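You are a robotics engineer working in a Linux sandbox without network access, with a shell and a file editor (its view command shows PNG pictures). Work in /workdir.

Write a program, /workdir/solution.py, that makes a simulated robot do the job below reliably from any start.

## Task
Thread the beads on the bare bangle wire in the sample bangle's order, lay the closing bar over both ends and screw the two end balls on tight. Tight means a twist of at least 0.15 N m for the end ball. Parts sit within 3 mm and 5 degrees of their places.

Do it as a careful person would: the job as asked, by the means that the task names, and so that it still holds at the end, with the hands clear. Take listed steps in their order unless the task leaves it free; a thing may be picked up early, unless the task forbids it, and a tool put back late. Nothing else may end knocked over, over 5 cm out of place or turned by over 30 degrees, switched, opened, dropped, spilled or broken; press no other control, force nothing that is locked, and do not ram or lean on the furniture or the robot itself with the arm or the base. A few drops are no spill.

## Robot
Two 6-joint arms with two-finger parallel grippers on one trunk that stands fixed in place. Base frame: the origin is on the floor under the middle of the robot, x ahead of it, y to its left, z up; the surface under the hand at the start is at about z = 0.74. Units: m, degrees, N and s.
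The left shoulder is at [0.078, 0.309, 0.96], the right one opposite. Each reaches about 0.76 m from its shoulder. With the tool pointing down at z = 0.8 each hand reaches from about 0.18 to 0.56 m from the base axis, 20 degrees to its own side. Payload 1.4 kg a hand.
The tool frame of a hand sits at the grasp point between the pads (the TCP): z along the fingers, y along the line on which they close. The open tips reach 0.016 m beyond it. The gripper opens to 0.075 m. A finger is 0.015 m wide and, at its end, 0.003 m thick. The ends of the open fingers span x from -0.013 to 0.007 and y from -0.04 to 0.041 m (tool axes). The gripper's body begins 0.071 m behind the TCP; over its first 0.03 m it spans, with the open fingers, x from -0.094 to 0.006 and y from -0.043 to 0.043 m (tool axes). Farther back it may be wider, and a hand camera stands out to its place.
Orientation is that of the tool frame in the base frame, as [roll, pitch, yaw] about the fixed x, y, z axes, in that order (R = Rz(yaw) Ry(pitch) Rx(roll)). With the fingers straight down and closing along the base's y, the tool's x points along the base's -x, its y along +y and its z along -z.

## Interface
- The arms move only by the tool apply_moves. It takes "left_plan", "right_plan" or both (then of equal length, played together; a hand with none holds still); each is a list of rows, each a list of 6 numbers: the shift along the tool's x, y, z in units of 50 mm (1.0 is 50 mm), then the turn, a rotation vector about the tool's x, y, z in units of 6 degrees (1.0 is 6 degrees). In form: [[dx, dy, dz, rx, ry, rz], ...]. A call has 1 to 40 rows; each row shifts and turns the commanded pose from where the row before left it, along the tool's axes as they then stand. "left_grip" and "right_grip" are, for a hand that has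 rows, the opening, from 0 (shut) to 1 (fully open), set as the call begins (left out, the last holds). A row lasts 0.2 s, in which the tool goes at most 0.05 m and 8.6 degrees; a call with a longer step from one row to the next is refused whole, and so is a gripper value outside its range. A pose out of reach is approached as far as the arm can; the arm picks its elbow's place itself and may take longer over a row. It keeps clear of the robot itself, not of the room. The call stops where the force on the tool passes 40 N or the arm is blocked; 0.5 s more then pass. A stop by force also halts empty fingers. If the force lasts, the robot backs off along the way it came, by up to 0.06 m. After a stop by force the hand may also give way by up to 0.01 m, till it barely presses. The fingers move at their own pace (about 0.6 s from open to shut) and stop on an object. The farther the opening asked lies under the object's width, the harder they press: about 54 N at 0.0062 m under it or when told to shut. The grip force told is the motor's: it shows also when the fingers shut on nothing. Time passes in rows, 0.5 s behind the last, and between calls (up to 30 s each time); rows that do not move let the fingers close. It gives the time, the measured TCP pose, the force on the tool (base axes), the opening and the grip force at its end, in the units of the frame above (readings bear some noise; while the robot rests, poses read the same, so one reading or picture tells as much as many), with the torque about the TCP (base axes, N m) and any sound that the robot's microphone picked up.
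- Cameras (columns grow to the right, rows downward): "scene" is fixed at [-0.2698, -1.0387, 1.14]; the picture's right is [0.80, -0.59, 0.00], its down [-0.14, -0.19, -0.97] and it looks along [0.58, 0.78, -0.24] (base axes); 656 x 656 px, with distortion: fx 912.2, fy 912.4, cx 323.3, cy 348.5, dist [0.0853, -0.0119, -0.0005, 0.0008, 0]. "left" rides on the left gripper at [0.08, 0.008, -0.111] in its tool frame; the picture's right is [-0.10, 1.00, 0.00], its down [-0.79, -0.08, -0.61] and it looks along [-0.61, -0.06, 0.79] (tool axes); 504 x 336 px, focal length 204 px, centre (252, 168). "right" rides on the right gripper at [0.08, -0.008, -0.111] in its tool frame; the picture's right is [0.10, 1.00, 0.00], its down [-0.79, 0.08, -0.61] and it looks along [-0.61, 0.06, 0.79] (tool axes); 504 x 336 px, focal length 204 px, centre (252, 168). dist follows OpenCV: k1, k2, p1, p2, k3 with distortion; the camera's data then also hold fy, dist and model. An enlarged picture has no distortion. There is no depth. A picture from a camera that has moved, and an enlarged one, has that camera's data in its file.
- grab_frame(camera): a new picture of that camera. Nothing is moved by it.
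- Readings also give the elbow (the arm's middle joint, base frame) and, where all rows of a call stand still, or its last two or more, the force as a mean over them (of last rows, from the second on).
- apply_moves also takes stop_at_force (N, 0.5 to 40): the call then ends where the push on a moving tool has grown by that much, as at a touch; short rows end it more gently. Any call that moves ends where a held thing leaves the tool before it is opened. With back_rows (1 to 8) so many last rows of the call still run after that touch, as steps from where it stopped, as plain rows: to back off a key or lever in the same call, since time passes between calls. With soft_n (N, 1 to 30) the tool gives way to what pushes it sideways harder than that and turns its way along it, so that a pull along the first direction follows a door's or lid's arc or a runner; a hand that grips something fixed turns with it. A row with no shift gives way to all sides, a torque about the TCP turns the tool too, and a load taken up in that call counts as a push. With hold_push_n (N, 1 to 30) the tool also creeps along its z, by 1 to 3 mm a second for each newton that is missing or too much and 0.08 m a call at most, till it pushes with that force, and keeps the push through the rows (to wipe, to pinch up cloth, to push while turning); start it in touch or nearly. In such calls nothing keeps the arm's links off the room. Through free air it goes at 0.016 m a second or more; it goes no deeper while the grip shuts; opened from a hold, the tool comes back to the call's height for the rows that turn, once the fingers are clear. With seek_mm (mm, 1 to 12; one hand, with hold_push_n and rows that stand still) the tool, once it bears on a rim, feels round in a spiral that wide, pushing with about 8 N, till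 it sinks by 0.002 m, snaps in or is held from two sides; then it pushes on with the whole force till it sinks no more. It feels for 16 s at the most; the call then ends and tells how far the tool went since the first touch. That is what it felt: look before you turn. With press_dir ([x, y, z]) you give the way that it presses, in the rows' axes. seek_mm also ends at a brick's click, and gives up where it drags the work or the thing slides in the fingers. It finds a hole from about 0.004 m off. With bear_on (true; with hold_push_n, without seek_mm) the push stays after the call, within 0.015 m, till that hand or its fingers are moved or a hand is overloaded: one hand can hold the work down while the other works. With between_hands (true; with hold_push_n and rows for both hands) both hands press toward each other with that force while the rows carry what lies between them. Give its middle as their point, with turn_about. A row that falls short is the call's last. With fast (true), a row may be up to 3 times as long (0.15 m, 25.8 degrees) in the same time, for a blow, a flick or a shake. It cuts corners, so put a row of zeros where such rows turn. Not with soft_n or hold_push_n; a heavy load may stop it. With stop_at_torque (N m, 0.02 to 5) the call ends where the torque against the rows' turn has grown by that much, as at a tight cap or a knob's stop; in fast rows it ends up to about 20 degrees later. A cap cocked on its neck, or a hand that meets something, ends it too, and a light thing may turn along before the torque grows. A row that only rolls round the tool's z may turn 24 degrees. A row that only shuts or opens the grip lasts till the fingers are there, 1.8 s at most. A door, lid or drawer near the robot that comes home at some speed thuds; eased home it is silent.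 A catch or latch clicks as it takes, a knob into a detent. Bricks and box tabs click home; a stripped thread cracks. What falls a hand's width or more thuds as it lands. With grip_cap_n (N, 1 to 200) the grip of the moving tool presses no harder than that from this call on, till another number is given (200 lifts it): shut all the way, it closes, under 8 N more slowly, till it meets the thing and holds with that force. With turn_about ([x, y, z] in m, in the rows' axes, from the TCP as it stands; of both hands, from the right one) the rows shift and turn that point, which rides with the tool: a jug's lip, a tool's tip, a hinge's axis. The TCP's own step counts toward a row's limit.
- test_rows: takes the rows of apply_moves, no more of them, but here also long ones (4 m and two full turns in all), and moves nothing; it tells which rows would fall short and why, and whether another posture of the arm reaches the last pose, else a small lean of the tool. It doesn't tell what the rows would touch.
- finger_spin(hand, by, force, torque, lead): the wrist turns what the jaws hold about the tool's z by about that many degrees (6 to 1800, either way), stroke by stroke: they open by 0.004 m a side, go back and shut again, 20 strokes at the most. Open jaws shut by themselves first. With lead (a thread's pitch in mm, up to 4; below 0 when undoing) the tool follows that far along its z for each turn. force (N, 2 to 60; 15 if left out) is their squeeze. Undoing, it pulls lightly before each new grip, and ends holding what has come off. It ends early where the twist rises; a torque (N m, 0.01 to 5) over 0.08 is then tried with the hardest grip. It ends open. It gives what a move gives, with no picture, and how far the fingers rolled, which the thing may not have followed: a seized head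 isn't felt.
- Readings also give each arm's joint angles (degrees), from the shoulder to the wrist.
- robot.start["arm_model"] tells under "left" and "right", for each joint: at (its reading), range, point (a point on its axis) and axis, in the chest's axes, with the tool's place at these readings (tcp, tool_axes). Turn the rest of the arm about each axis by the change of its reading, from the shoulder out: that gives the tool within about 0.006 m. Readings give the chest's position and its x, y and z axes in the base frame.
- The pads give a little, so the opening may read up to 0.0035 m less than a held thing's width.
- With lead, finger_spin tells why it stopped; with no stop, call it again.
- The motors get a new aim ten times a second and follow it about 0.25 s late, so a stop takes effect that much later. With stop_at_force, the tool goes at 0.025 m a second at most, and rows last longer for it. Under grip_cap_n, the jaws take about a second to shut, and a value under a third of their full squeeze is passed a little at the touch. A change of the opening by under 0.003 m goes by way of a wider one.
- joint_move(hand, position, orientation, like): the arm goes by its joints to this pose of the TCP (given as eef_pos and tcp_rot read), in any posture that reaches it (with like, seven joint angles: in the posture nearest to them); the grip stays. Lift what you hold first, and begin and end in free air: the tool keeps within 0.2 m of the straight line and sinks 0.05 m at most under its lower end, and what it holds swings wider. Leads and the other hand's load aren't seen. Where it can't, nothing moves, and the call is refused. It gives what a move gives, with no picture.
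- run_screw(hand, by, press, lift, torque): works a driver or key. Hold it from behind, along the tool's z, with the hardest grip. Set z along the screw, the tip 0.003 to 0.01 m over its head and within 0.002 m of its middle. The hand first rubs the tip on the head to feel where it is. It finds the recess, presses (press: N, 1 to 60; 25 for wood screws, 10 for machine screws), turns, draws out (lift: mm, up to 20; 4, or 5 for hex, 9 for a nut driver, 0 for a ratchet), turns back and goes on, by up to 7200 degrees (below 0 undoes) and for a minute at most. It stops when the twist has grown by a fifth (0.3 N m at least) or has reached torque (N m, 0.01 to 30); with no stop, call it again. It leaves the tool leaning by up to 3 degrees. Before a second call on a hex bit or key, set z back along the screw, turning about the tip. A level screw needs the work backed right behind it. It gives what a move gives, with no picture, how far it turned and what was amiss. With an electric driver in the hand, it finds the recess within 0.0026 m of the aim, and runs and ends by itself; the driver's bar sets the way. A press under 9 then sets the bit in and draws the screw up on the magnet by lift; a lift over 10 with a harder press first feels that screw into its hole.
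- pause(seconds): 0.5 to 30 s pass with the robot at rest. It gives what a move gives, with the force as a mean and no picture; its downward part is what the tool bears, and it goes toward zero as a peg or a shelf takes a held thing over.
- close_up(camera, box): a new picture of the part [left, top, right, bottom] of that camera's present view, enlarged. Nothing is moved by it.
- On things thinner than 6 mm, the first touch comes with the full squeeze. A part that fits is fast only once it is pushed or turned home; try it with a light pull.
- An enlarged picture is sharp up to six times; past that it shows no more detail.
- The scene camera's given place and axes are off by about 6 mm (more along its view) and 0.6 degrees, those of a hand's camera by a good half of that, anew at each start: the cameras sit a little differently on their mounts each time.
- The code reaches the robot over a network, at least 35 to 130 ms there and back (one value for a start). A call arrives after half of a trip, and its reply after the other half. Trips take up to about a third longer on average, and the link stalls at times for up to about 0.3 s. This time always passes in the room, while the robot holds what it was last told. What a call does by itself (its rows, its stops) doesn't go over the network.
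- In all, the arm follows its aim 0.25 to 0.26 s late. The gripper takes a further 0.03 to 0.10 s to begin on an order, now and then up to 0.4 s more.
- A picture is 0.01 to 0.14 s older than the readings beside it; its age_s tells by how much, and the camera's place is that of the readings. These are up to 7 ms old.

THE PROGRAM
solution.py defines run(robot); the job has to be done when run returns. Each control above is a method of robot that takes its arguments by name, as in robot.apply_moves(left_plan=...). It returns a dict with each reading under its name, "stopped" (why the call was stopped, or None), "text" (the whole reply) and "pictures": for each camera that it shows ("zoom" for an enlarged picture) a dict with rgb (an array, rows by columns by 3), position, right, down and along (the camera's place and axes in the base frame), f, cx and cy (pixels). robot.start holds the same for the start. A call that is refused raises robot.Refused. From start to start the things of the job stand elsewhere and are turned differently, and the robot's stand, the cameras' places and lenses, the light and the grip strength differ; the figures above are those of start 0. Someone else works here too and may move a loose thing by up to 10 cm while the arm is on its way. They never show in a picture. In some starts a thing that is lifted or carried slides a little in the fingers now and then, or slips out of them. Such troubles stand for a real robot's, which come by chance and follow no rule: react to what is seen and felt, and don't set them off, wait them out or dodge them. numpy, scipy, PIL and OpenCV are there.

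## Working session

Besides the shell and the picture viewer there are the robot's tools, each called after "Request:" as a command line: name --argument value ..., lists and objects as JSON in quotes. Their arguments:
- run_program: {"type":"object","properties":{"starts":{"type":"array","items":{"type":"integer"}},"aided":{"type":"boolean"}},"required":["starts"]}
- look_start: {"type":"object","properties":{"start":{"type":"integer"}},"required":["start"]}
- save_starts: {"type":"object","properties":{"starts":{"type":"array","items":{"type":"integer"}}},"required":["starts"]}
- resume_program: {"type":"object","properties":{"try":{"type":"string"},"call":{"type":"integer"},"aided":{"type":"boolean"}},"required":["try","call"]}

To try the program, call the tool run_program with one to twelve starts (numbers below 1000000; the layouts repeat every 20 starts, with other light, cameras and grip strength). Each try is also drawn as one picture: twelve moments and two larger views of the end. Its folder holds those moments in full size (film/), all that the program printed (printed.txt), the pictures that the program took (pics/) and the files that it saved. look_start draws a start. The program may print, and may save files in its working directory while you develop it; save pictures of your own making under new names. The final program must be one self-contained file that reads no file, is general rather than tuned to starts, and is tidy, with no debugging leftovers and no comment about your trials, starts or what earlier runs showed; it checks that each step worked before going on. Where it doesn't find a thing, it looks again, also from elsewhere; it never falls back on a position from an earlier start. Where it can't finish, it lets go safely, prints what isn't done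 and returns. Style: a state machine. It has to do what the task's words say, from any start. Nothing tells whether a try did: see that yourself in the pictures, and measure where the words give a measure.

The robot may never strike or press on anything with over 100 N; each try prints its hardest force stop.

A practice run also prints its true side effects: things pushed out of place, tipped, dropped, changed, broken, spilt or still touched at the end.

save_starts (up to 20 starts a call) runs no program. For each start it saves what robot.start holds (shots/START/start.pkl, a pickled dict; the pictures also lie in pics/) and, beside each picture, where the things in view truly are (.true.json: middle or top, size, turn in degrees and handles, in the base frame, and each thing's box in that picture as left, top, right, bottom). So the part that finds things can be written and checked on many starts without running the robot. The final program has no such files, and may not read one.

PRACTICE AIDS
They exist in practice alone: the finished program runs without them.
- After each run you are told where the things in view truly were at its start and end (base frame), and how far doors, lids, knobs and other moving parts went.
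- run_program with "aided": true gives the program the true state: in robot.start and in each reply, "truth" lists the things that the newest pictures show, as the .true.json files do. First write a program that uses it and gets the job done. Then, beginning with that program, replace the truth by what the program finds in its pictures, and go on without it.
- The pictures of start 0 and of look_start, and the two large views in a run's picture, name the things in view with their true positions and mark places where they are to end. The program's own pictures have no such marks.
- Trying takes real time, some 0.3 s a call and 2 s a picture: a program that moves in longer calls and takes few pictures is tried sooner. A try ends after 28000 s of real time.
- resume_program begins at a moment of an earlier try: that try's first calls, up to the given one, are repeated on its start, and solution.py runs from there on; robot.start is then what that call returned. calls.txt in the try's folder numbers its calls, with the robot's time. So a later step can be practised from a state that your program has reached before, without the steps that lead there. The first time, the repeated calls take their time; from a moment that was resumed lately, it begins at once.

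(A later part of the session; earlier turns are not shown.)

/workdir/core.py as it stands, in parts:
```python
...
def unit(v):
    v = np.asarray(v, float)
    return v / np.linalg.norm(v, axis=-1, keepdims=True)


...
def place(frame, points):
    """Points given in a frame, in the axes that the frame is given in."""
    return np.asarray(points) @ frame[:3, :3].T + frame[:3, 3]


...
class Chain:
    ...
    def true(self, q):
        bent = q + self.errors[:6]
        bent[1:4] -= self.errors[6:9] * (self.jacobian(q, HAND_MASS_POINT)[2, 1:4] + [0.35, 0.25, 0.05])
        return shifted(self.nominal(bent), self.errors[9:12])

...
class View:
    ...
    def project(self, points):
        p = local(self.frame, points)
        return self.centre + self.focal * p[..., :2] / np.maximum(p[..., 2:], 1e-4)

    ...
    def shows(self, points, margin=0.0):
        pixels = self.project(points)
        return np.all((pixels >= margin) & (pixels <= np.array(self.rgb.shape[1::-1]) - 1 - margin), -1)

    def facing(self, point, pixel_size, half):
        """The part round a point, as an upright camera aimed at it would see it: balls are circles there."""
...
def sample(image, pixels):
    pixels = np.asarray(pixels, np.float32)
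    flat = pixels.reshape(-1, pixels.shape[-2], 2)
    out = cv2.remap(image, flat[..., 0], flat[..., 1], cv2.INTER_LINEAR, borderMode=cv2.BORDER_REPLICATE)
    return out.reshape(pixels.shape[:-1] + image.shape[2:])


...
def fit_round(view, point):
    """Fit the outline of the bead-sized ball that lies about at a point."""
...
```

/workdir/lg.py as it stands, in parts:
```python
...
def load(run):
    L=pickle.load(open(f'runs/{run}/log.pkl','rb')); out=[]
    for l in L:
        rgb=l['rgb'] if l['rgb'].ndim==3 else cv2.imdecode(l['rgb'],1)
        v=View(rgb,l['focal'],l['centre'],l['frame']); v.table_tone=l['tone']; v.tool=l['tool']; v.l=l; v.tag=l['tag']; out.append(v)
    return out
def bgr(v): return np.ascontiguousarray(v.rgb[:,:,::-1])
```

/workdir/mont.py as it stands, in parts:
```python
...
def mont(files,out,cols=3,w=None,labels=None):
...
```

```bash
cd /workdir && cat src/20_view.py src/30_round.py
```

```text
# ---------------------------------------------------------------- pictures

def camera_pose(picture):
    axes = np.transpose([picture['right'], picture['down'], picture['along']])
    return pose(Rotation.from_matrix(axes).as_matrix(), picture['position'])


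class View:
    """A picture with its pinhole camera."""

    def __init__(self, rgb, focal, centre, frame):
        self.rgb, self.focal, self.centre, self.frame = rgb, focal, np.asarray(centre, float), frame

    @property
    def eye(self):
        return self.frame[:3, 3]

    @property
    def matrix(self):
        return np.array([[self.focal, 0, self.centre[0]], [0, self.focal, self.centre[1]], [0, 0, 1]])

    def project(self, points):
        p = local(self.frame, points)
        return self.centre + self.focal * p[..., :2] / np.maximum(p[..., 2:], 1e-4)

    def ray(self, pixels):
        xy = (np.asarray(pixels, float) - self.centre) / self.focal
        return unit(np.concatenate([xy, np.ones_like(xy[..., :1])], -1)) @ self.frame[:3, :3].T

    def on_level(self, pixels, z):
        return meet_level(self.eye, self.ray(pixels), z)

    def pixels(self, step=1):
        rows, columns = self.rgb.shape[:2]
        return np.stack(np.meshgrid(np.arange(0.0, columns, step), np.arange(0.0, rows, step)), -1)

    def shows(self, points, margin=0.0):
        pixels = self.project(points)
        return np.all((pixels >= margin) & (pixels <= np.array(self.rgb.shape[1::-1]) - 1 - margin), -1)

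    def facing(self, point, pixel_size, half):
        """The part round a point, as an upright camera aimed at it would see it: balls are circles there."""
        along = unit(point - self.eye)
        right = unit(np.cross(along, UP + [1e-3, 0, 0]))
        frame = pose(np.transpose([right, np.cross(along, right), along]), self.eye)
        out = View(None, norm(point - self.eye) / pixel_size, [half, half], frame)
        shrink = self.focal / out.focal
        source = cv2.GaussianBlur(self.rgb, (0, 0), 0.45 * shrink) if shrink > 1.3 else self.rgb
        warp = self.matrix @ self.frame[:3, :3].T @ frame[:3, :3] @ np.linalg.inv(out.matrix)
        out.rgb = cv2.warpPerspective(source, warp, (2 * half + 1,) * 2, borderMode=cv2.BORDER_REPLICATE,
                                      flags=cv2.INTER_CUBIC | cv2.WARP_INVERSE_MAP)
        return out


class HandView(View):
    """A picture of a hand's camera, which keeps the joint angles it was taken at."""

    def __init__(self, picture, chain, joints):
        super().__init__(picture['rgb'], picture['f'], [picture['cx'] - 0.5, picture['cy'] - 0.5], None)
        self.chain, self.joints = chain, joints
        self.put(chain.true(joints))

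    def put(self, tool):
        self.tool, self.frame = tool, tool @ self.chain.mount

    @property
    def table_tone(self):
        return self.chain.table_tone


def meet_level(eye, rays, z):
    return eye + rays * (z - eye[..., 2:]) / np.minimum(rays[..., 2:], -1e-3)


def sample(image, pixels):
    pixels = np.asarray(pixels, np.float32)
    flat = pixels.reshape(-1, pixels.shape[-2], 2)
    out = cv2.remap(image, flat[..., 0], flat[..., 1], cv2.INTER_LINEAR, borderMode=cv2.BORDER_REPLICATE)
    return out.reshape(pixels.shape[:-1] + image.shape[2:])


def tones(rgb, blur=0.7):
    """Lightness, redness and blueness on a log scale, where exposure and colour cast are mere offsets."""
    logs = np.log(cv2.GaussianBlur(rgb.astype(np.float32), (0, 0), blur) + 12)
    red, green, blue = np.moveaxis(logs, -1, 0)
    return np.dstack([(red + green + blue) / 3, 2 * (red - green), 2 * blue - red - green])
# ---------------------------------------------------------------- beads and balls in pictures

# Redness and blueness of each kind of round part against the table's.
PALETTE = {'white': (-0.06, 0.19), 'teal': (-1.84, 1.09), 'pink': (1.12, 0.24), 'yellow': (0.27, -2.13),
           'purple': (0.64, 1.44), 'red': (2.31, -0.69), 'orange': (1.31, -1.86), 'blue': (-1.12, 2.04),
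           'ball': (0.28, -1.32)}


@dataclass(eq=False)
class Sighting:
    """A round thing in one picture."""
    view: View
    ray: np.ndarray
    distance: float
    roundness: float
    kind: str
    free: float

    def at(self, z=TABLE_Z + RADIUS):
        return meet_level(self.view.eye, self.view.frame[:3, :3] @ self.ray, z)


def colour_of(tone):
    """The palette's name for a tone that is given against the table's, or None."""
    misses = {name: norm(tone[1:] - np.array(hue)) / (0.13 + 0.3 * norm(hue)) for name, hue in PALETTE.items()}
    name = min(misses, key=misses.get)
    return name if misses[name] < 1 else None


def kind_of(inside):
    """The kind of round part with these tones. A gold ball gleams, a yellow bead does not."""
    tone = np.median(inside, 0)
    name = colour_of(tone)
    if name in ('yellow', 'ball'):
        gleam = inside[inside[:, 0] >= np.percentile(inside[:, 0], 98.5)].mean(0) - tone
        return 'ball' if gleam[0] + 0.5 * (tone[2] + 1.7) > 0.42 else 'yellow'
    return None if name == 'white' and tone[0] < -0.8 else name


def is_ground(tone):
    """Whether tones, given against the table's, are those of the table or of a beading board."""
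    return (np.abs(tone[..., 1]) < 0.25) & (np.abs(tone[..., 2]) < 0.62) & (tone[..., 0] > -1.25)


def round_spots(view, floor=0.12):
    """Places on the table where a bead-sized disc stands out from all that is round it."""
    middle = view.on_level(np.array(view.rgb.shape[1::-1]) / 2, TABLE_Z)
    size = RADIUS * view.focal / norm(middle - view.eye)
    step = max(2, int(size / 6))
    pixels = view.pixels(step)
    points = view.on_level(pixels, TABLE_Z + RADIUS)
    rays = unit(points - view.eye)
    across = unit(np.cross(rays, view.frame[:3, 1]))
    a, b = (view.project(points + RADIUS * e) - pixels for e in (across, np.cross(rays, across)))
    image = tones(view.rgb, max(0.8, size / 12))
    steps = [norm(sample(image, pixels + 0.7 * (a * c + b * s)) - sample(image, pixels + 1.25 * (a * c + b * s)))
             for c, s in circle(20)]
    score = np.sort(steps, 0)[2:9].mean(0)
    score[(points[..., 0] < 0.13) | (points[..., 0] > 0.92) | (np.abs(points[..., 1]) > 0.75)] = 0
    peaks = (score > floor) & (score == cv2.dilate(score, np.ones((7, 7), np.uint8)))
    return sorted(zip(score[peaks], points[peaks]), key=lambda spot: -spot[0])


def fit_round(view, point):
    """Fit the outline of the bead-sized ball that lies about at a point."""
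    radius = 32.0
    patch = view.facing(point, RADIUS / radius, 60)
    image = tones(patch.rgb, max(1.0, 0.5 * patch.focal / view.focal))
    spokes = circle(72)
    centre = patch.centre.copy()
    design = np.c_[spokes, np.ones(len(spokes))]
    for reach in (9, 4):
        radii = radius + np.arange(-reach, reach + 0.1, 0.5)
        along = centre + spokes[:, None] * radii[:, None]
        best = norm(sample(image, along + spokes[:, None]) - sample(image, along - spokes[:, None])).argmax(1)
        edge, found = centre + spokes * radii[best, None], (best > 0) & (best < len(radii) - 1)
        for scale in (4, 2, 1.5, 1, 1, 1):
            miss = norm(edge - centre) - radius
            weight = found / (1 + (miss / scale) ** 2) + 1e-6
            step = np.linalg.lstsq(design * weight[:, None], miss * weight, rcond=None)[0]
            centre, radius = centre + step[:2], radius + step[2]
    inside = image[norm(patch.pixels() - np.clip(centre, 30, 90)) < 26] - view.table_tone
    ring = sample(image, centre + 46 * spokes) - view.table_tone
    return Sighting(view, patch.ray(centre) @ view.frame[:3, :3], RADIUS * patch.focal / max(radius, 1.0),
                    np.mean(found & (np.abs(miss) < 2)), kind_of(inside), np.mean(is_ground(ring)))


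def sight_round_parts(view):
    """The beads and balls that a picture shows on the table."""
    out = []
    for contrast, point in round_spots(view):
        size = RADIUS * view.focal / local(view.frame, point)[2]
        if size < 4.2 or not view.shows(point, 1.2 * size) or any(norm(s.at() - point) < 0.01 for s in out):
            continue
        seen = fit_round(view, point)
        if (seen.kind and seen.roundness > 0.42 and seen.free > 0.6 and (seen.kind == 'white' or contrast > 0.5)
                and 0.8 < seen.distance / norm(point - view.eye) < 1.35):
            out.append(seen)
    return out
```

```bash
cd /workdir && cat src/40_calib.py src/50_arm.py src/60_survey.py dev.py exp.py lg.py build.py
```

```text
# ---------------------------------------------------------------- calibration

def fingertips(opening):
    """The points of the two fingers that stand out farthest in the hand's picture (tool axes)."""
    return np.array([[0.0065, side * (opening / 2 + 0.0017), 0.015] for side in (-1, 1)])


def measure_table_tone(views):
    found = []
    for view in views:
        points = view.on_level(view.pixels(4), TABLE_Z)
        image = tones(view.rgb)[::4, ::4][(np.abs(points[..., 0] - 0.52) < 0.28) & (np.abs(points[..., 1]) < 0.45)]
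        if len(image) > 100:
            found.append(np.median(image[image[:, 0] >= np.median(image[:, 0])], 0))
    return np.median(found, 0)


def sight_fingertip(views, tip):
    """The ray to a fingertip in the camera's axes. It is what stays dark in all pictures."""
    mount = views[0].chain.given_mount
    in_tool = [View(v.rgb, v.focal, v.centre, mount) for v in views]
    patches = [v.facing(tip, 0.0001, 130) for v in in_tool if v.shows(tip, 15)]
    grey = np.percentile([p.rgb.max(2) for p in patches], 75, axis=0)
    dark = grey < (np.percentile(grey, 1) + np.percentile(grey, 70)) / 2
    _, labels, stats, _ = cv2.connectedComponentsWithStats(dark.astype(np.uint8))
    rows, columns = np.nonzero(labels == 1 + stats[1:, cv2.CC_STAT_AREA].argmax())
    return patches[0].ray([columns[rows < rows.min() + 12].mean(), rows.min()]) @ mount[:3, :3]


def group_sightings(sightings, gate):
    """Sightings of one and the same thing, the nearest first."""
    groups = []
    for seen in sorted(sightings, key=lambda s: s.distance):
        def miss(group):
            point = local(seen.view.frame, group[0].at())
            return norm(np.cross(point, seen.ray))
        same = min((g for g in groups if g[0].kind == seen.kind), key=miss, default=None)
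        if same and miss(same) < gate:
            same.append(seen)
        else:
            groups.append([seen])
    return groups


def rest_height(group):
    """Height of a round part's middle, by whether the table or a grey board shows round it."""
    view, point = group[0].view, group[0].at()
    ring = np.c_[point[:2] + 0.012 * circle(36), np.full(36, TABLE_Z + 0.004)]
    ring = ring[norm(np.cross(ring - point, unit(point - view.eye))) > 1.25 * RADIUS]
    on_board = np.mean(sample(tones(view.rgb), view.project(ring))[:, 2] - view.table_tone[2] > 0.2) > 0.2
    return TABLE_Z + on_board * BOARD_HEIGHT + (BALL_HEIGHT if group[0].kind == 'ball' else BEAD_HEIGHT) / 2


def calibrate(views, sightings, opening):
    """Fit both arms' errors so that all pictures agree on where the beads and the fingertips are."""
    chains = list(dict.fromkeys(v.chain for v in views))
    tips = fingertips(opening)
    tip_rays = [np.array([sight_fingertip([v for v in views if v.chain is c], t) for t in tips]) for c in chains]
    stations = {}
    for view in views:
        stations.setdefault((view.chain, view.joints.tobytes()), []).append(view)
    size = len(chains) * len(Chain.ERROR_SCALE)

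    def apply(x):
        for chain, part in zip(chains, np.split(x[:size], len(chains))):
            chain.errors = Chain.USUAL_ERRORS + part * Chain.ERROR_SCALE
        for same in stations.values():
            tool = same[0].chain.true(same[0].joints)
            for each in same:
                each.put(tool)
        tip_miss = [unit(local(c.mount, tips)) - rays for c, rays in zip(chains, tip_rays)]
        return np.r_[x[:size], np.ravel(tip_miss) / 0.0007]

    def softened(miss):
        length = norm(miss)[:, None] + 1e-9
        return (miss / length * np.sqrt(4 * np.log1p(length ** 2 / 4))).ravel()

    clear = [s for s in sightings if s.kind != 'white' and s.roundness > 0.6 and s.free > 0.9]
    x = np.zeros(size)
    for gate in (0.09, 0.04, 0.02):
        apply(x)
        points = np.array([s.at() for s in clear])
        pairs = np.array([(i, j) for i, j in itertools.combinations(range(len(clear)), 2)
                          if clear[i].kind == clear[j].kind and norm(points[i] - points[j]) < gate])
        if len(pairs) < 20:
            raise Trouble('too few beads are in sight to check the cameras by')

        def pair_misses(y):
            prior = apply(y)
            at = np.array([s.at() for s in clear])
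            return np.r_[prior, softened((at[pairs[:, 0]] - at[pairs[:, 1]]) / (gate / 8))]
        x = least_squares(pair_misses, x, max_nfev=8).x

    apply(x)
    groups = [g for g in group_sightings([s for s in sightings if s.roundness > 0.55 and s.free > 0.9], 0.009)
              if len(g) > 1]
    marks = np.array([g[0].at(rest_height(g)) for g in groups])
    seen = [s for g in groups for s in g]
    index = np.repeat(np.arange(len(groups)), [len(g) for g in groups])
    rays = np.array([s.ray for s in seen])

    def ray_misses(y):
        prior, moves = apply(y), y[size:].reshape(-1, 3) / 1000
        frames = np.array([s.view.frame for s in seen])
        expected = np.einsum('ni,nij->nj', (marks + moves)[index] - frames[:, :3, 3], frames[:, :3, :3])
        return np.r_[prior, softened((unit(expected) - rays) / 0.0015), softened(moves[:, 2:] / 0.0005)]
    apply(least_squares(ray_misses, np.r_[x, np.zeros(marks.size)], max_nfev=12).x)
# ---------------------------------------------------------------- moving

FULL_OPENING = 0.075
GRIP_POINT = np.array([0.002, 0.0, 0.012])


class Arm(Chain):
    """One arm. Its soft joints stop short of their aim, so each is aimed past its goal by a learnt lag."""

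    def __init__(self, robot, side, shared):
        super().__init__(robot.start, side)
        self.robot, self.shared = robot, shared
        self.sign = 1 if side == 'left' else -1
        self.aim = self.read_pose(robot.start)
        self.lag = np.outer([-1, 1], np.radians([0.15, 0.4, 0.4, 0.4, 0.25, 0.25]))
        self.picture = robot.start['pictures'][side]
        self.opening = FULL_OPENING
        self._joints = (None, None)

    @property
    def reading(self):
        return self.shared['reading']

    @property
    def joints(self):
        if self._joints[0] is not self.reading:
            self._joints = (self.reading, self.read_joints(self.reading))
        return self._joints[1]

    @property
    def here(self):
        return self.true(self.joints)

    @property
    def width(self):
        return self.reading[self.side + '_width']

    def send(self, aims, opening=None, step=0.03, swing=7.0, rest=0, **options):
        """Move the commanded pose along straight lines through the aims. Returns why it stopped early, or None."""
        rows, start = [], self.aim
        for end in aims:
            twist, shift = turn_vector(start[:3, :3].T @ end[:3, :3]), end[:3, 3] - start[:3, 3]
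            count = int(np.ceil(max(norm(shift) / step, np.degrees(norm(twist)) / swing, 1)))
            for i in range(count):
                axes = start[:3, :3] @ turn(twist * i / count)
                rows.append((np.r_[shift @ axes / 0.05, np.degrees(twist) / 6] / count).tolist())
            start = end
        rows += [[0.0] * 6] * rest
        if opening is not None:
            options[self.side + '_grip'], self.opening = opening / FULL_OPENING, opening
        for first in range(0, len(rows), 40):
            self.shared['reading'] = self.robot.apply_moves(**{self.side + '_plan': rows[first:first + 40]}, **options)
            if self.reading['stopped']:
                self.aim = self.read_pose(self.reading)
                return self.reading['stopped']
        self.aim = start
        return None

    def move(self, *goals, learn=True, **options):
        """Bring the true tool through the goals."""
        aims, q = [], self.joints
        offset = self.solve(self.aim, q, self.nominal, margin=-0.05)[0] - q
        way = np.zeros(6)
        for goal in goals:
            before, q = q, self.solve(goal, q)[0]
            way = np.clip((q - before) / np.radians(0.06), -1, 1)
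            offset = offset + np.abs(way) * (np.where(way > 0, self.lag[1], self.lag[0]) - offset)
            aims.append(self.nominal(q + offset))
        stopped = self.send(aims, **options)
        if learn and not stopped:
            short = np.clip(q - self.joints, *np.radians([-0.25, 0.25]))
            self.lag += short * (0.1 + 0.3 * np.array([way < 0, way > 0]))
        return stopped

    def nudge(self, shift, **options):
        return self.move(shifted(self.here, shift), **options)

    def grip(self, opening, **options):
        return self.send([], opening, rest=4, **options)

    def look(self, box):
        picture = self.robot.close_up(camera=self.side, box=[float(b) for b in box])['pictures']['zoom']
        return HandView(picture, self, self.joints)

    def look_at(self, point, zoom=6.0):
        """An enlarged picture round a point."""
        size = np.array(self.picture['rgb'].shape[1::-1])
        half = size / zoom / 2
        middle = np.clip(HandView(self.picture, self, self.joints).project(point), half, size - half)
        return self.look(np.r_[middle - half, middle + half])
SURVEY = [(0, -5, (0.30, 0.30, 1.00)), (0, 8, (0.46, 0.30, 0.98)), (0, 25, (0.53, 0.30, 0.98)),
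          (-30, 22, (0.46, 0.08, 1.00)), (-25, 35, (0.36, 0.14, 1.00)), (-45, 0, (0.31, 0.08, 1.00))]


def park_pose(arm):
    return pose(tool_rotation(0, 10), [0.32, arm.sign * 0.34, 0.99])


def survey_views(arms):
    views = []
    for arm in arms:
        arm.move(park_pose(arm), opening=FULL_OPENING)
    for arm in arms:
        for yaw, pitch, position in SURVEY:
            arm.move(pose(tool_rotation(arm.sign * yaw, pitch), np.multiply(position, [1, arm.sign, 1])), rest=1)
            views += [arm.look(box) for box in ([0, 0, 270, 180], [234, 0, 504, 180])]
        arm.table_tone = measure_table_tone([v for v in views if v.chain is arm])
        arm.move(park_pose(arm))
    return views
import pickle, time
np.set_printoptions(precision=2, suppress=True, linewidth=200, floatmode='fixed', sign=' ')
LOG = []
def keep(tag, v, **kw):
    LOG.append(dict(tag=tag, rgb=v.rgb, focal=v.focal, centre=v.centre, frame=v.frame, tool=getattr(v, 'tool', None),
                    tone=v.table_tone if hasattr(v, 'chain') else None, **kw))
    return v
def scene(robot, tag, X, size=0.035):
    p = robot.start['pictures']['scene']; v = View(p['rgb'], p['f'], [p['cx'], p['cy']], camera_pose(p))
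    h = size * v.focal / norm(X - v.eye); u = np.clip(v.project(X), h, 656 - h)
    z = robot.close_up(camera='scene', box=[float(a) for a in np.r_[u - h, u + h]])['pictures']['zoom']
    return keep('S ' + tag, View(z['rgb'], z['f'], [z['cx'], z['cy']], camera_pose(z)))
def setup(robot):
    shared = {'reading': robot.start}
    arms = [Arm(robot, s, shared) for s in ('left', 'right')]
    views = survey_views(arms)
    S = [g for v in views for g in sight_round_parts(v)]
    calibrate(views, S, 0.075)
    G = [g for g in group_sightings(S, 0.008) if len(g) > 1]
    P = np.array([g[0].at(rest_height(g)) for g in G])
    T = np.array([t['centre'] for t in robot.start['truth'] if t['name'].endswith('bead')])
    off = np.median([P[norm(P - t).argmin()] - t for t in T], 0); off[2] = 0
    print('gauge', off * 1e3)
    return arms, P, off
def run(robot):
    try:
        experiment(robot)
    finally:
        pickle.dump(LOG, open('log.pkl', 'wb'))
def pick(robot,arm,X,pitch,off,cap=25):
    yaw=heading(X-arm.foot); R=tool_rotation(yaw,pitch)
    arm.move(pose_with(R,GRIP_POINT,[X[0],X[1],0.93]),pose_with(R,GRIP_POINT,X+[0,0,0.03]),opening=0.034,rest=1)
    for dz in (0.012,0.004,-0.003):
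        v=keep('pick',arm.look_at(X),X=X); s=fit_round(v,X); s=fit_round(v,s.at(X[2]))
        Xs=place(v.frame,s.ray*s.distance); Xp=s.at(X[2])
        print(' G',place(v.tool,GRIP_POINT)*1e3,'plane',Xp*1e3,'size',Xs*1e3,s.kind,s.roundness)
        X=np.r_[((Xs+Xp)/2)[:2],X[2]]
        arm.move(pose_with(R,GRIP_POINT,X+[0,0,dz]),step=0.008,learn=dz>0)
    print(' touch G',place(arm.here,GRIP_POINT)*1e3,arm.reading[arm.side+'_force'])
    keep('down',arm.look_at(X),X=X); scene(robot,'down',X-off)
    print(arm.grip(0.0,grip_cap_n=cap),arm.width,arm.reading[arm.side+'_gripper_force'])
    keep('shut',arm.look_at(X),X=X); scene(robot,'shut',X-off)
    print(arm.move(pose_with(R,GRIP_POINT,[X[0],X[1],0.92])),arm.width)
    G=place(arm.here,GRIP_POINT); v=keep('held',arm.look_at(G),X=G); s=fit_round(v,G)
    h=place(arm.mount,s.ray*s.distance); print(' held',h*1e3,s.roundness)
    return h
def experiment(robot):
    arms,P,off=setup(robot); L,Rr=arms
    W=np.array([0.498,0,0.867])+off
    near=lambda p:P[norm(P-p-off).argmin()]
    for arm,p in ((L,[0.556,0.287,0.746]),(Rr,[0.455,-0.397,0.747])):
        h=pick(robot,arm,near(p),40,off)
        tip=W+[0,arm.sign*0.036,0]
        for yaw in (-5,-55,-30):
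            R=tool_rotation(arm.sign*yaw,40)
            arm.move(pose_with(R,h,tip+[0,0,0.05]),pose_with(R,h,tip+[0,0,0.02]),rest=1)
            keep('wire',arm.look_at(W-[0,0,0.035],2.2),X=tip); keep('tip',arm.look_at(tip+[0,0,0.007]),X=tip)
        for dz in (0.014,0.009,0.004,-0.002,-0.008):
            arm.move(pose_with(R,h,tip+[0,0,dz]),step=0.005,learn=dz>0.007)
            print(dz,(place(arm.here,h)-tip)*1e3,arm.reading[arm.side+'_force'])
            keep('tip',arm.look_at(tip+[0,0,0.003]),X=tip); scene(robot,'tip',tip-off)
        arm.grip(0.03); keep('open',arm.look_at(W-[0,0,0.035],2.2),X=tip)
        arm.move(shifted(arm.here,[0,0,0.06]),park_pose(arm))
import pickle,sys,time,glob
from core import *
from mont import mont
np.set_printoptions(precision=2,suppress=True,linewidth=200,floatmode='fixed',sign=' ')
def load(run):
    L=pickle.load(open(f'runs/{run}/log.pkl','rb')); out=[]
    for l in L:
        rgb=l['rgb'] if l['rgb'].ndim==3 else cv2.imdecode(l['rgb'],1)
        v=View(rgb,l['focal'],l['centre'],l['frame']); v.table_tone=l['tone']; v.tool=l['tool']; v.l=l; v.tag=l['tag']; out.append(v)
    return out
def bgr(v): return np.ascontiguousarray(v.rgb[:,:,::-1])
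import glob,sys
parts=[open(f).read().strip('\n') for f in sorted(glob.glob('/workdir/src/*.py'))]
open('/workdir/core.py','w').write('\n\n\n'.join(parts)+'\n')
open('/workdir/solution.py','w').write('\n\n\n'.join(parts+[open(f).read().strip('\n') for f in sys.argv[1:]])+'\n')
```

View /workdir/start0/pics/000_scene.png

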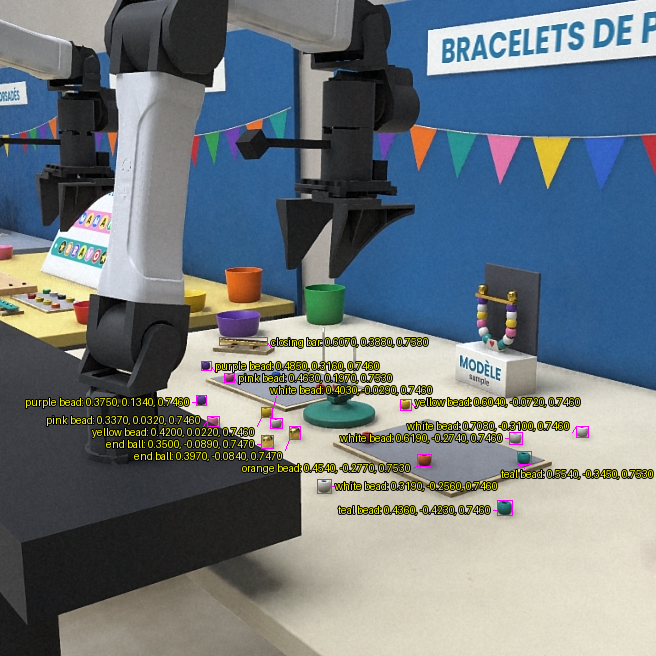

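```bash
cd /workdir && cat show.py mont.py && python3 -c "
from lg import *
L=load('007_start9')
for i,v in enumerate(L): print(i,v.tag,end=' | ')
" && cat shots/0/pics/000_scene.true.json | head -80 && ls shots/0 shots/0/pics
```

```text
import pickle,sys,numpy as np
from mont import mont
L=pickle.load(open(f'runs/{sys.argv[1]}/log.pkl','rb'))
idx=eval(sys.argv[2]) if len(sys.argv)>2 else range(len(L))
cols=int(sys.argv[3]) if len(sys.argv)>3 else 5
mont([np.ascontiguousarray(L[i]['rgb'][:,:,::-1]) for i in idx],'tmp/a.jpg',cols,min(504,1800//cols),[f"{i} {L[i]['tag']}" for i in idx])
import sys,cv2,numpy as np,os
def mont(files,out,cols=3,w=None,labels=None):
    ims=[cv2.imread(f) if isinstance(f,str) else f.copy() for f in files]
    if w: ims=[cv2.resize(i,(w,int(i.shape[0]*w/i.shape[1])),interpolation=cv2.INTER_AREA) for i in ims]
    for k,(i,f) in enumerate(zip(ims,files)):
        lab=labels[k] if labels else (os.path.basename(f)[:-4] if isinstance(f,str) else '')
        cv2.putText(i,lab,(3,14),0,0.45,(0,0,255),1)
    W=max(i.shape[1] for i in ims)
    rows=[]
    for r in range(0,len(ims),cols):
        H=max(i.shape[0] for i in ims[r:r+cols])
        row=np.zeros((H,W*cols,3),np.uint8)
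        for k,i in enumerate(ims[r:r+cols]): row[:i.shape[0],k*W:k*W+i.shape[1]]=i
        rows.append(row)
    cv2.imwrite(out,np.vstack(rows),[cv2.IMWRITE_JPEG_QUALITY,92])
if __name__=='__main__':
    mont(sys.argv[4:],sys.argv[1],int(sys.argv[2]),int(sys.argv[3]))
0 pick | 1 pick | 2 pick | 3 down | 4 S down | 5 shut | 6 S shut | 7 held | 8 wire | 9 tip | 10 wire | 11 tip | 12 wire | 13 tip | 14 tip | 15 S tip | 16 tip | 17 S tip | 18 tip | 19 S tip | 20 tip | 21 S tip | 22 tip | 23 S tip | 24 open | 25 pick | 26 pick | 27 pick | 28 down | 29 S down | 30 shut | 31 S shut | 32 held | 33 wire | 34 tip | 35 wire | 36 tip | 37 wire | 38 tip | 39 tip | 40 S tip | 41 tip | 42 S tip | 43 tip | 44 S tip | 45 tip | 46 S tip | 47 tip | 48 S tip | 49 open | {"time_s": 0.0, "things": [{"name": "teal bead", "centre": [0.436, -0.423, 0.746], "size": [0.016, 0.016, 0.012], "yaw": 170.0, "tilt": 0, "foot_top_z": [0.74, 0.752], "box": [497, 500, 512, 515]}, {"name": "white bead", "centre": [0.319, -0.256, 0.746], "size": [0.016, 0.016, 0.012], "yaw": -151.0, "tilt": 0, "foot_top_z": [0.74, 0.752], "box": [317, 479, 331, 493]}, {"name": "pink bead", "centre": [0.463, 0.197, 0.753], "size": [0.016, 0.016, 0.012], "yaw": -137.0, "tilt": 0, "foot_top_z": [0.747, 0.759], "box": [224, 373, 234, 382]}, {"name": "yellow bead", "centre": [0.604, -0.072, 0.746], "size": [0.016, 0.016, 0.012], "yaw": -130.0, "tilt": 0, "foot_top_z": [0.74, 0.752], "box": [400, 399, 411, 410]}, {"name": "white bead", "centre": [0.708, -0.31, 0.746], "size": [0.016, 0.016, 0.012], "yaw": 76.0, "tilt": 0, "foot_top_z": [0.74, 0.752], "box": [576, 426, 588, 437]}, {"name": "purple bead", "centre": [0.375, 0.134, 0.746], "size": [0.016, 0.016, 0.012], "yaw": 119.0, "tilt": 0, "foot_top_z": [0.74, 0.752], "box": [196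, 395, 206, 405]}, {"name": "teal bead", "centre": [0.554, -0.345, 0.753], "size": [0.016, 0.016, 0.012], "yaw": 118.0, "tilt": 0, "foot_top_z": [0.747, 0.759], "box": [517, 451, 531, 464]}, {"name": "white bead", "centre": [0.403, -0.029, 0.746], "size": [0.016, 0.016, 0.012], "yaw": 104.0, "tilt": 0, "foot_top_z": [0.74, 0.752], "box": [270, 418, 282, 428]}, {"name": "pink bead", "centre": [0.337, 0.032, 0.746], "size": [0.016, 0.016, 0.012], "yaw": -112.0, "tilt": 0, "foot_top_z": [0.74, 0.752], "box": [207, 416, 219, 426]}, {"name": "yellow bead", "centre": [0.42, 0.022, 0.746], "size": [0.016, 0.016, 0.012], "yaw": 65.0, "tilt": 0, "foot_top_z": [0.74, 0.752], "box": [261, 407, 272, 417]}, {"name": "white bead", "centre": [0.619, -0.274, 0.746], "size": [0.016, 0.016, 0.012], "yaw": -125.0, "tilt": 180, "foot_top_z": [0.74, 0.752], "box": [509, 432, 522, 444]}, {"name": "purple bead", "centre": [0.485, 0.316, 0.746], "size": [0.016, 0.016, 0.012], "yaw": 163.0, "tilt": 0, "foot_top_z": [0.74, 0.752], "box": [201, 361, 211, 370]}, {"name": "closing bar", "centre": [0.607, 0.388, 0.758], "size": [0.092, 0.016, 0.005], "yaw": -56.0, "tilt": 0, "foot_top_z": [0.756, 0.761], "box": [219, 337, 267, 345]}, {"name": "end ball", "centre": [0.397, -0.084, 0.747], "size": [0.016, 0.016, 0.015], "yaw": -155.0, "tilt": 0, "foot_top_z": [0.74, 0.755], "box": [289, 426, 300, 439]}, {"name": "end ball", "centre": [0.35, -0.089, 0.747], "size": [0.016, 0.016, 0.015], "yaw": -29.0, "tilt": 0, "foot_top_z": [0.74, 0.755], "box": [261, 435, 273, 448]}, {"name": "orange bead", "centre": [0.454, -0.277, 0.753], "size": [0.016, 0.016, 0.012], "yaw": -90.0, "tilt": 0, "foot_top_z": [0.747, 0.759], "box": [417, 454, 431, 466]}]}shots/0:
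pics
start.pkl

shots/0/pics:
000_left.json
000_left.png
000_left.true.json
000_right.json
000_right.png
000_right.true.json
000_scene.json
000_scene.png
000_scene.true.json
```

```bash
cd /workdir && python3 show.py 007_start9 "[0,2,5,6,7,8,9,13,25,27,30,31,32,33,34,38]" 4
```

```text
(no output)
```

View /workdir/tmp/a.jpg

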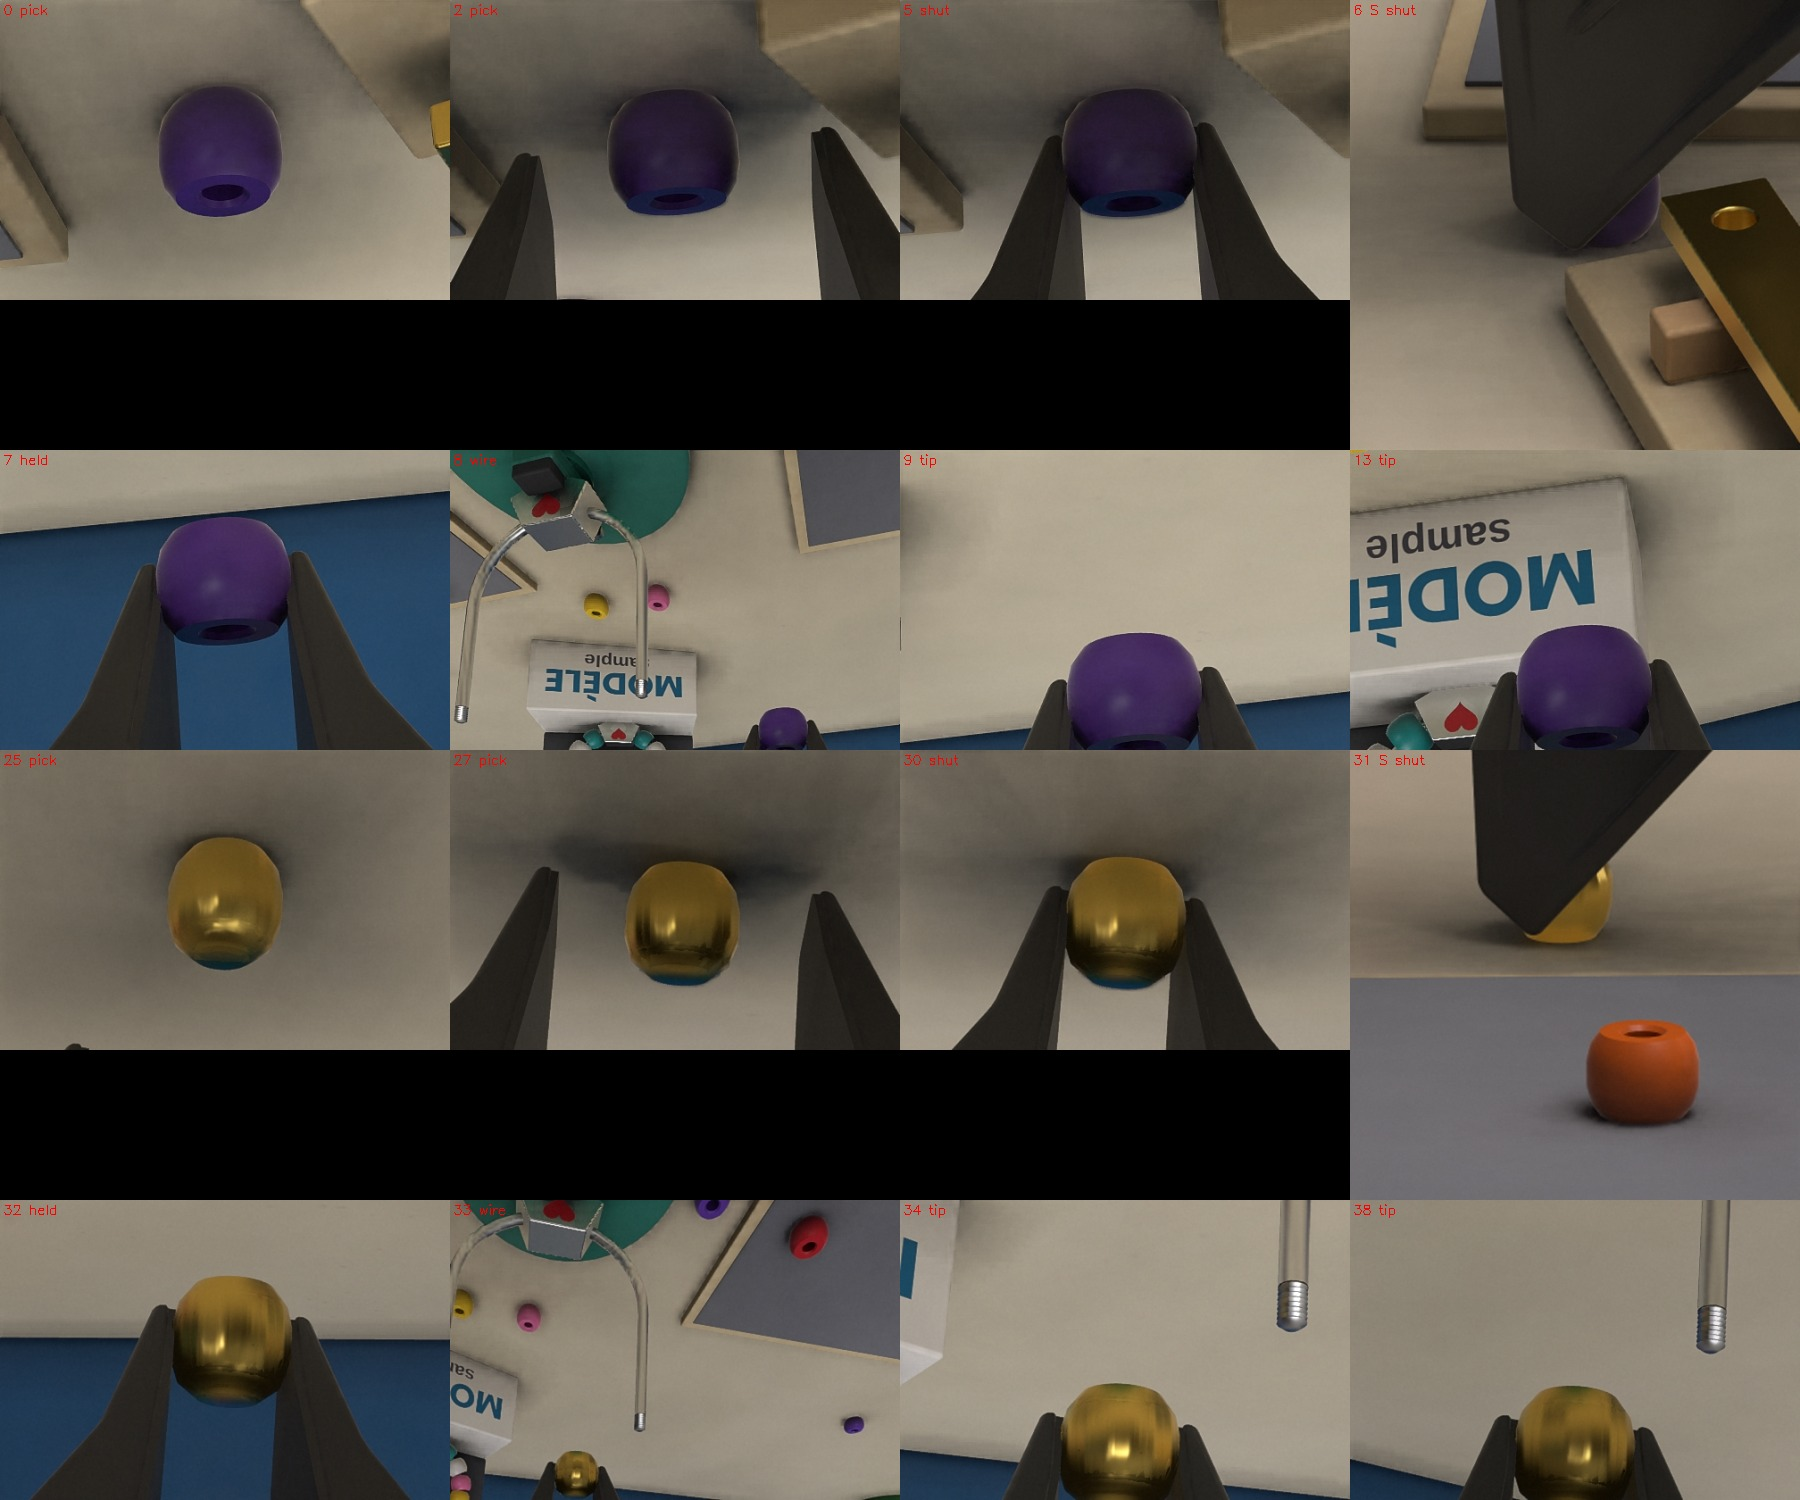

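```bash
cd /workdir && cat > an8.py <<'EOF'
from lg import *
L=load('007_start9')
ims=[]
for i in (0,2,7,25,27,32):
    v=L[i]; X=v.l['X']; s=fit_round(v,X); X=place(v.frame,s.ray*s.distance)
    p=v.facing(X,0.000036,290); ims.append(bgr(p)); print(i,s.distance,np.degrees(np.arcsin(-unit(X-v.eye)[2])))
mont([np.clip(i*1.5,0,255).astype(np.uint8) for i in ims],'tmp/a.jpg',3)
EOF
python3 an8.py
```

```text
0 0.14634468981439797 27.547958265885377
2 0.14044229013513548 18.61263929616507
7 0.1283313538369935 18.319981953345696
25 0.14587683446892932 28.1069881660557
27 0.14974262643208086 18.519271119652128
32 0.14015300440659795 18.530236330472494
```

View /workdir/tmp/a.jpg

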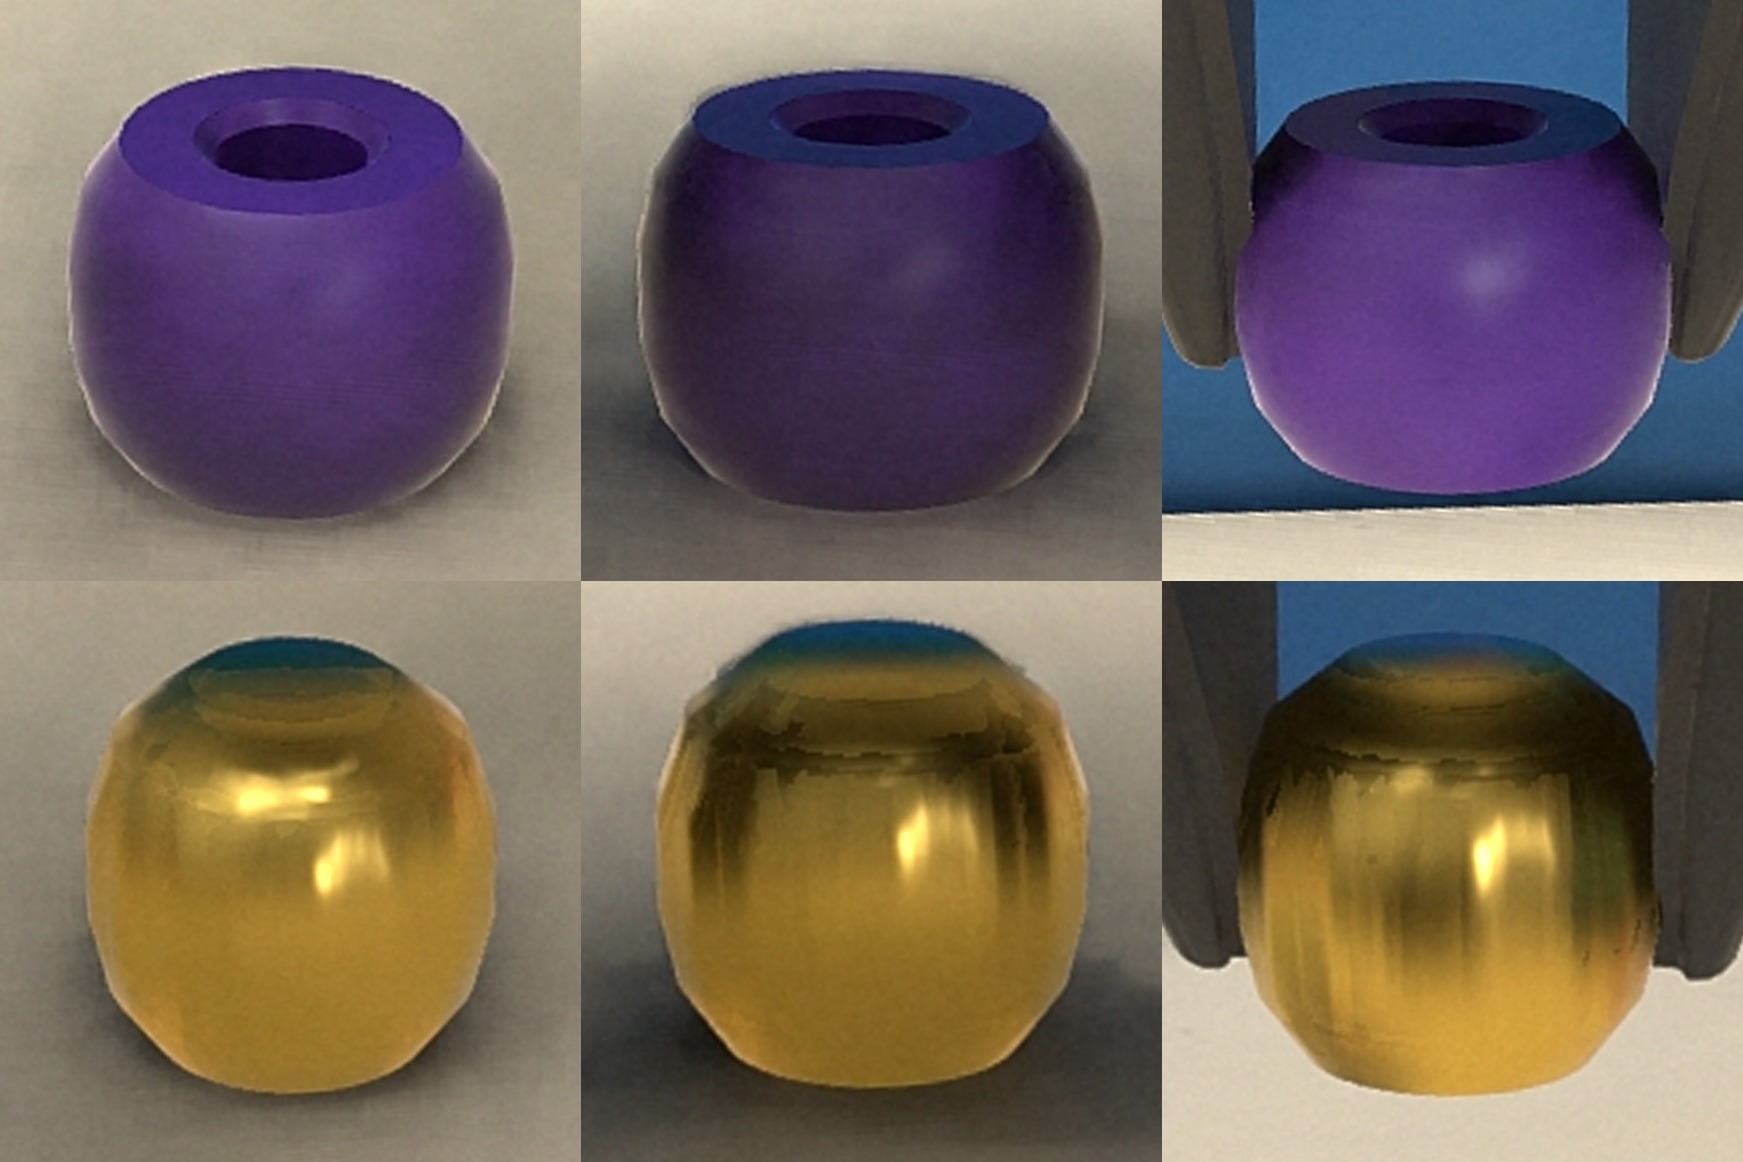

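```bash
cd /workdir && cat an7.py && ls tmp/*.pkl && python3 - <<'EOF'
import json,glob
names={}
for f in sorted(glob.glob('shots/*/pics/*.true.json')):
    for t in json.load(open(f))['things']:
        if 'bead' not in t['name'] or 'board' in t['name']: names.setdefault(t['name'],[]).append((f.split('/')[1],t['centre'],t['size'],t['yaw']))
for n,v in names.items():
    if n not in('end ball','closing bar'): print(n,len(v),sorted(set(map(str,v)))[:14])
EOF
```

```text
import pickle,sys,time,glob
from core import *
np.set_printoptions(precision=1,suppress=True,linewidth=200,floatmode='fixed',sign=' ')
def load(run):
  s,log=pickle.load(open(f'{run}/log.pkl','rb'))
  tr={tuple(t['centre']):t for l in log for t in l[5]}
  ch={a:Chain(s,a) for a in ('left','right')}
  V=[HandView(l[4],ch[l[0]],ch[l[0]].read_joints(l[3])) for l in log if l[1][0]=='view']
  for c in ch.values(): c.table_tone=measure_table_tone([v for v in V if v.chain is c])
  return s,log,tr,ch,V
if __name__=='__main__':
 for run in sorted(glob.glob('runs/006_*')):
  s,log,tr,ch,V=load(run); t=time.time()
  S=[g for v in V for g in sight_round_parts(v)]; t1=time.time()
  calibrate(V,S,0.075); t2=time.time()
  pickle.dump((tr,ch,V,S),open('tmp/cal_'+run.split('start')[1]+'.pkl','wb'))
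  G=group_sightings(S,0.008)
  tr={k:t['name'].replace('end ','').split()[0] for k,t in tr.items() if t['name'].endswith('bead') or 'ball' in t['name']}
  P=np.array(list(tr));N=list(tr.values()); E=[];ex=[];hit=set()
  for g in G:
    X=g[0].at(rest_height(g)); d=norm(P-X); j=d.argmin()
    if d[j]<0.02 and N[j]==g[0].kind and j not in hit: E.append(X-P[j]); hit.add(j)
    elif g[0].kind not in('red','blue','orange'): ex.append((g[0].kind,len(g),X[:2].round(2).tolist()))
  E=np.array(E)*1e3
  print(run,f'{t1-t:.1f} {t2-t1:.1f}','mean',E.mean(0),'std',E.std(0),'missed',[(N[j],P[j].tolist()) for j in range(len(P)) if j not in hit],'extra',ex)
  for a,c in ch.items():
    L={l[1][1]:l for l in log if l[0]==a and l[1][0]=='finger3'}; o=[]
    for g,l in L.items():
        w=l[3][a+'_width']; v=HandView(l[4],c,c.zero)
        for tp in fingertips(w):
            r=c.mount[:3,:3]@sight_fingertip([v],tp); o.append((c.mount[:3,3]+r*norm(tp-c.mount[:3,3])-tp)[:2]*1e3)
    print('   ',np.degrees(c.errors[:9]),c.errors[9:12]*1e3,np.degrees(c.errors[12:15]),c.errors[15:]*1e3,np.ravel(o))
tmp/cal_1.pkl
tmp/cal_11.pkl
tmp/cal_14.pkl
tmp/cal_15.pkl
tmp/cal_17.pkl
tmp/cal_4.pkl
tmp/cal_6.pkl
tmp/cal_7.pkl
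tmp/cal_8.pkl
tmp/cal_9.pkl
tmp/rows.pkl
bare bangle wire 6 ["('12', [0.498, 0.0, 0.821], [0.076, 0.014, 0.092], -90.0)", "('3', [0.498, 0.05, 0.821], [0.076, 0.014, 0.092], -90.0)"]
```

```bash
cd /workdir && cat > an9.py <<'EOF'
from lg import *
def ortho(V,z,res=0.002,x=(0.1,0.95),y=(-0.8,0.8)):
    xs=np.arange(x[1],x[0],-res); ys=np.arange(y[1],y[0],-res)
    P=np.stack([*np.meshgrid(xs,ys,indexing='ij'),np.full((len(xs),len(ys)),z)],-1)
    st=[]
    for v in V:
        im=sample(v.rgb,v.project(P)).astype(np.float32); im[~v.shows(P)]=np.nan; st.append(im)
    return np.nan_to_num(np.nanmedian(st,0)).astype(np.uint8)
if __name__=='__main__':
  ims=[];lab=[]
  for s in (1,4,6,7,8,9,11,14,15,17):
    tr,ch,V,S=pickle.load(open(f'tmp/cal_{s}.pkl','rb'))
    ims.append(np.ascontiguousarray(ortho(V,0.75,0.0027)[:,:,::-1])); lab.append(str(s))
  mont(ims,'tmp/a.jpg',3,None,lab)
EOF
python3 an9.py 2>/dev/null
```

```text
(no output)
```

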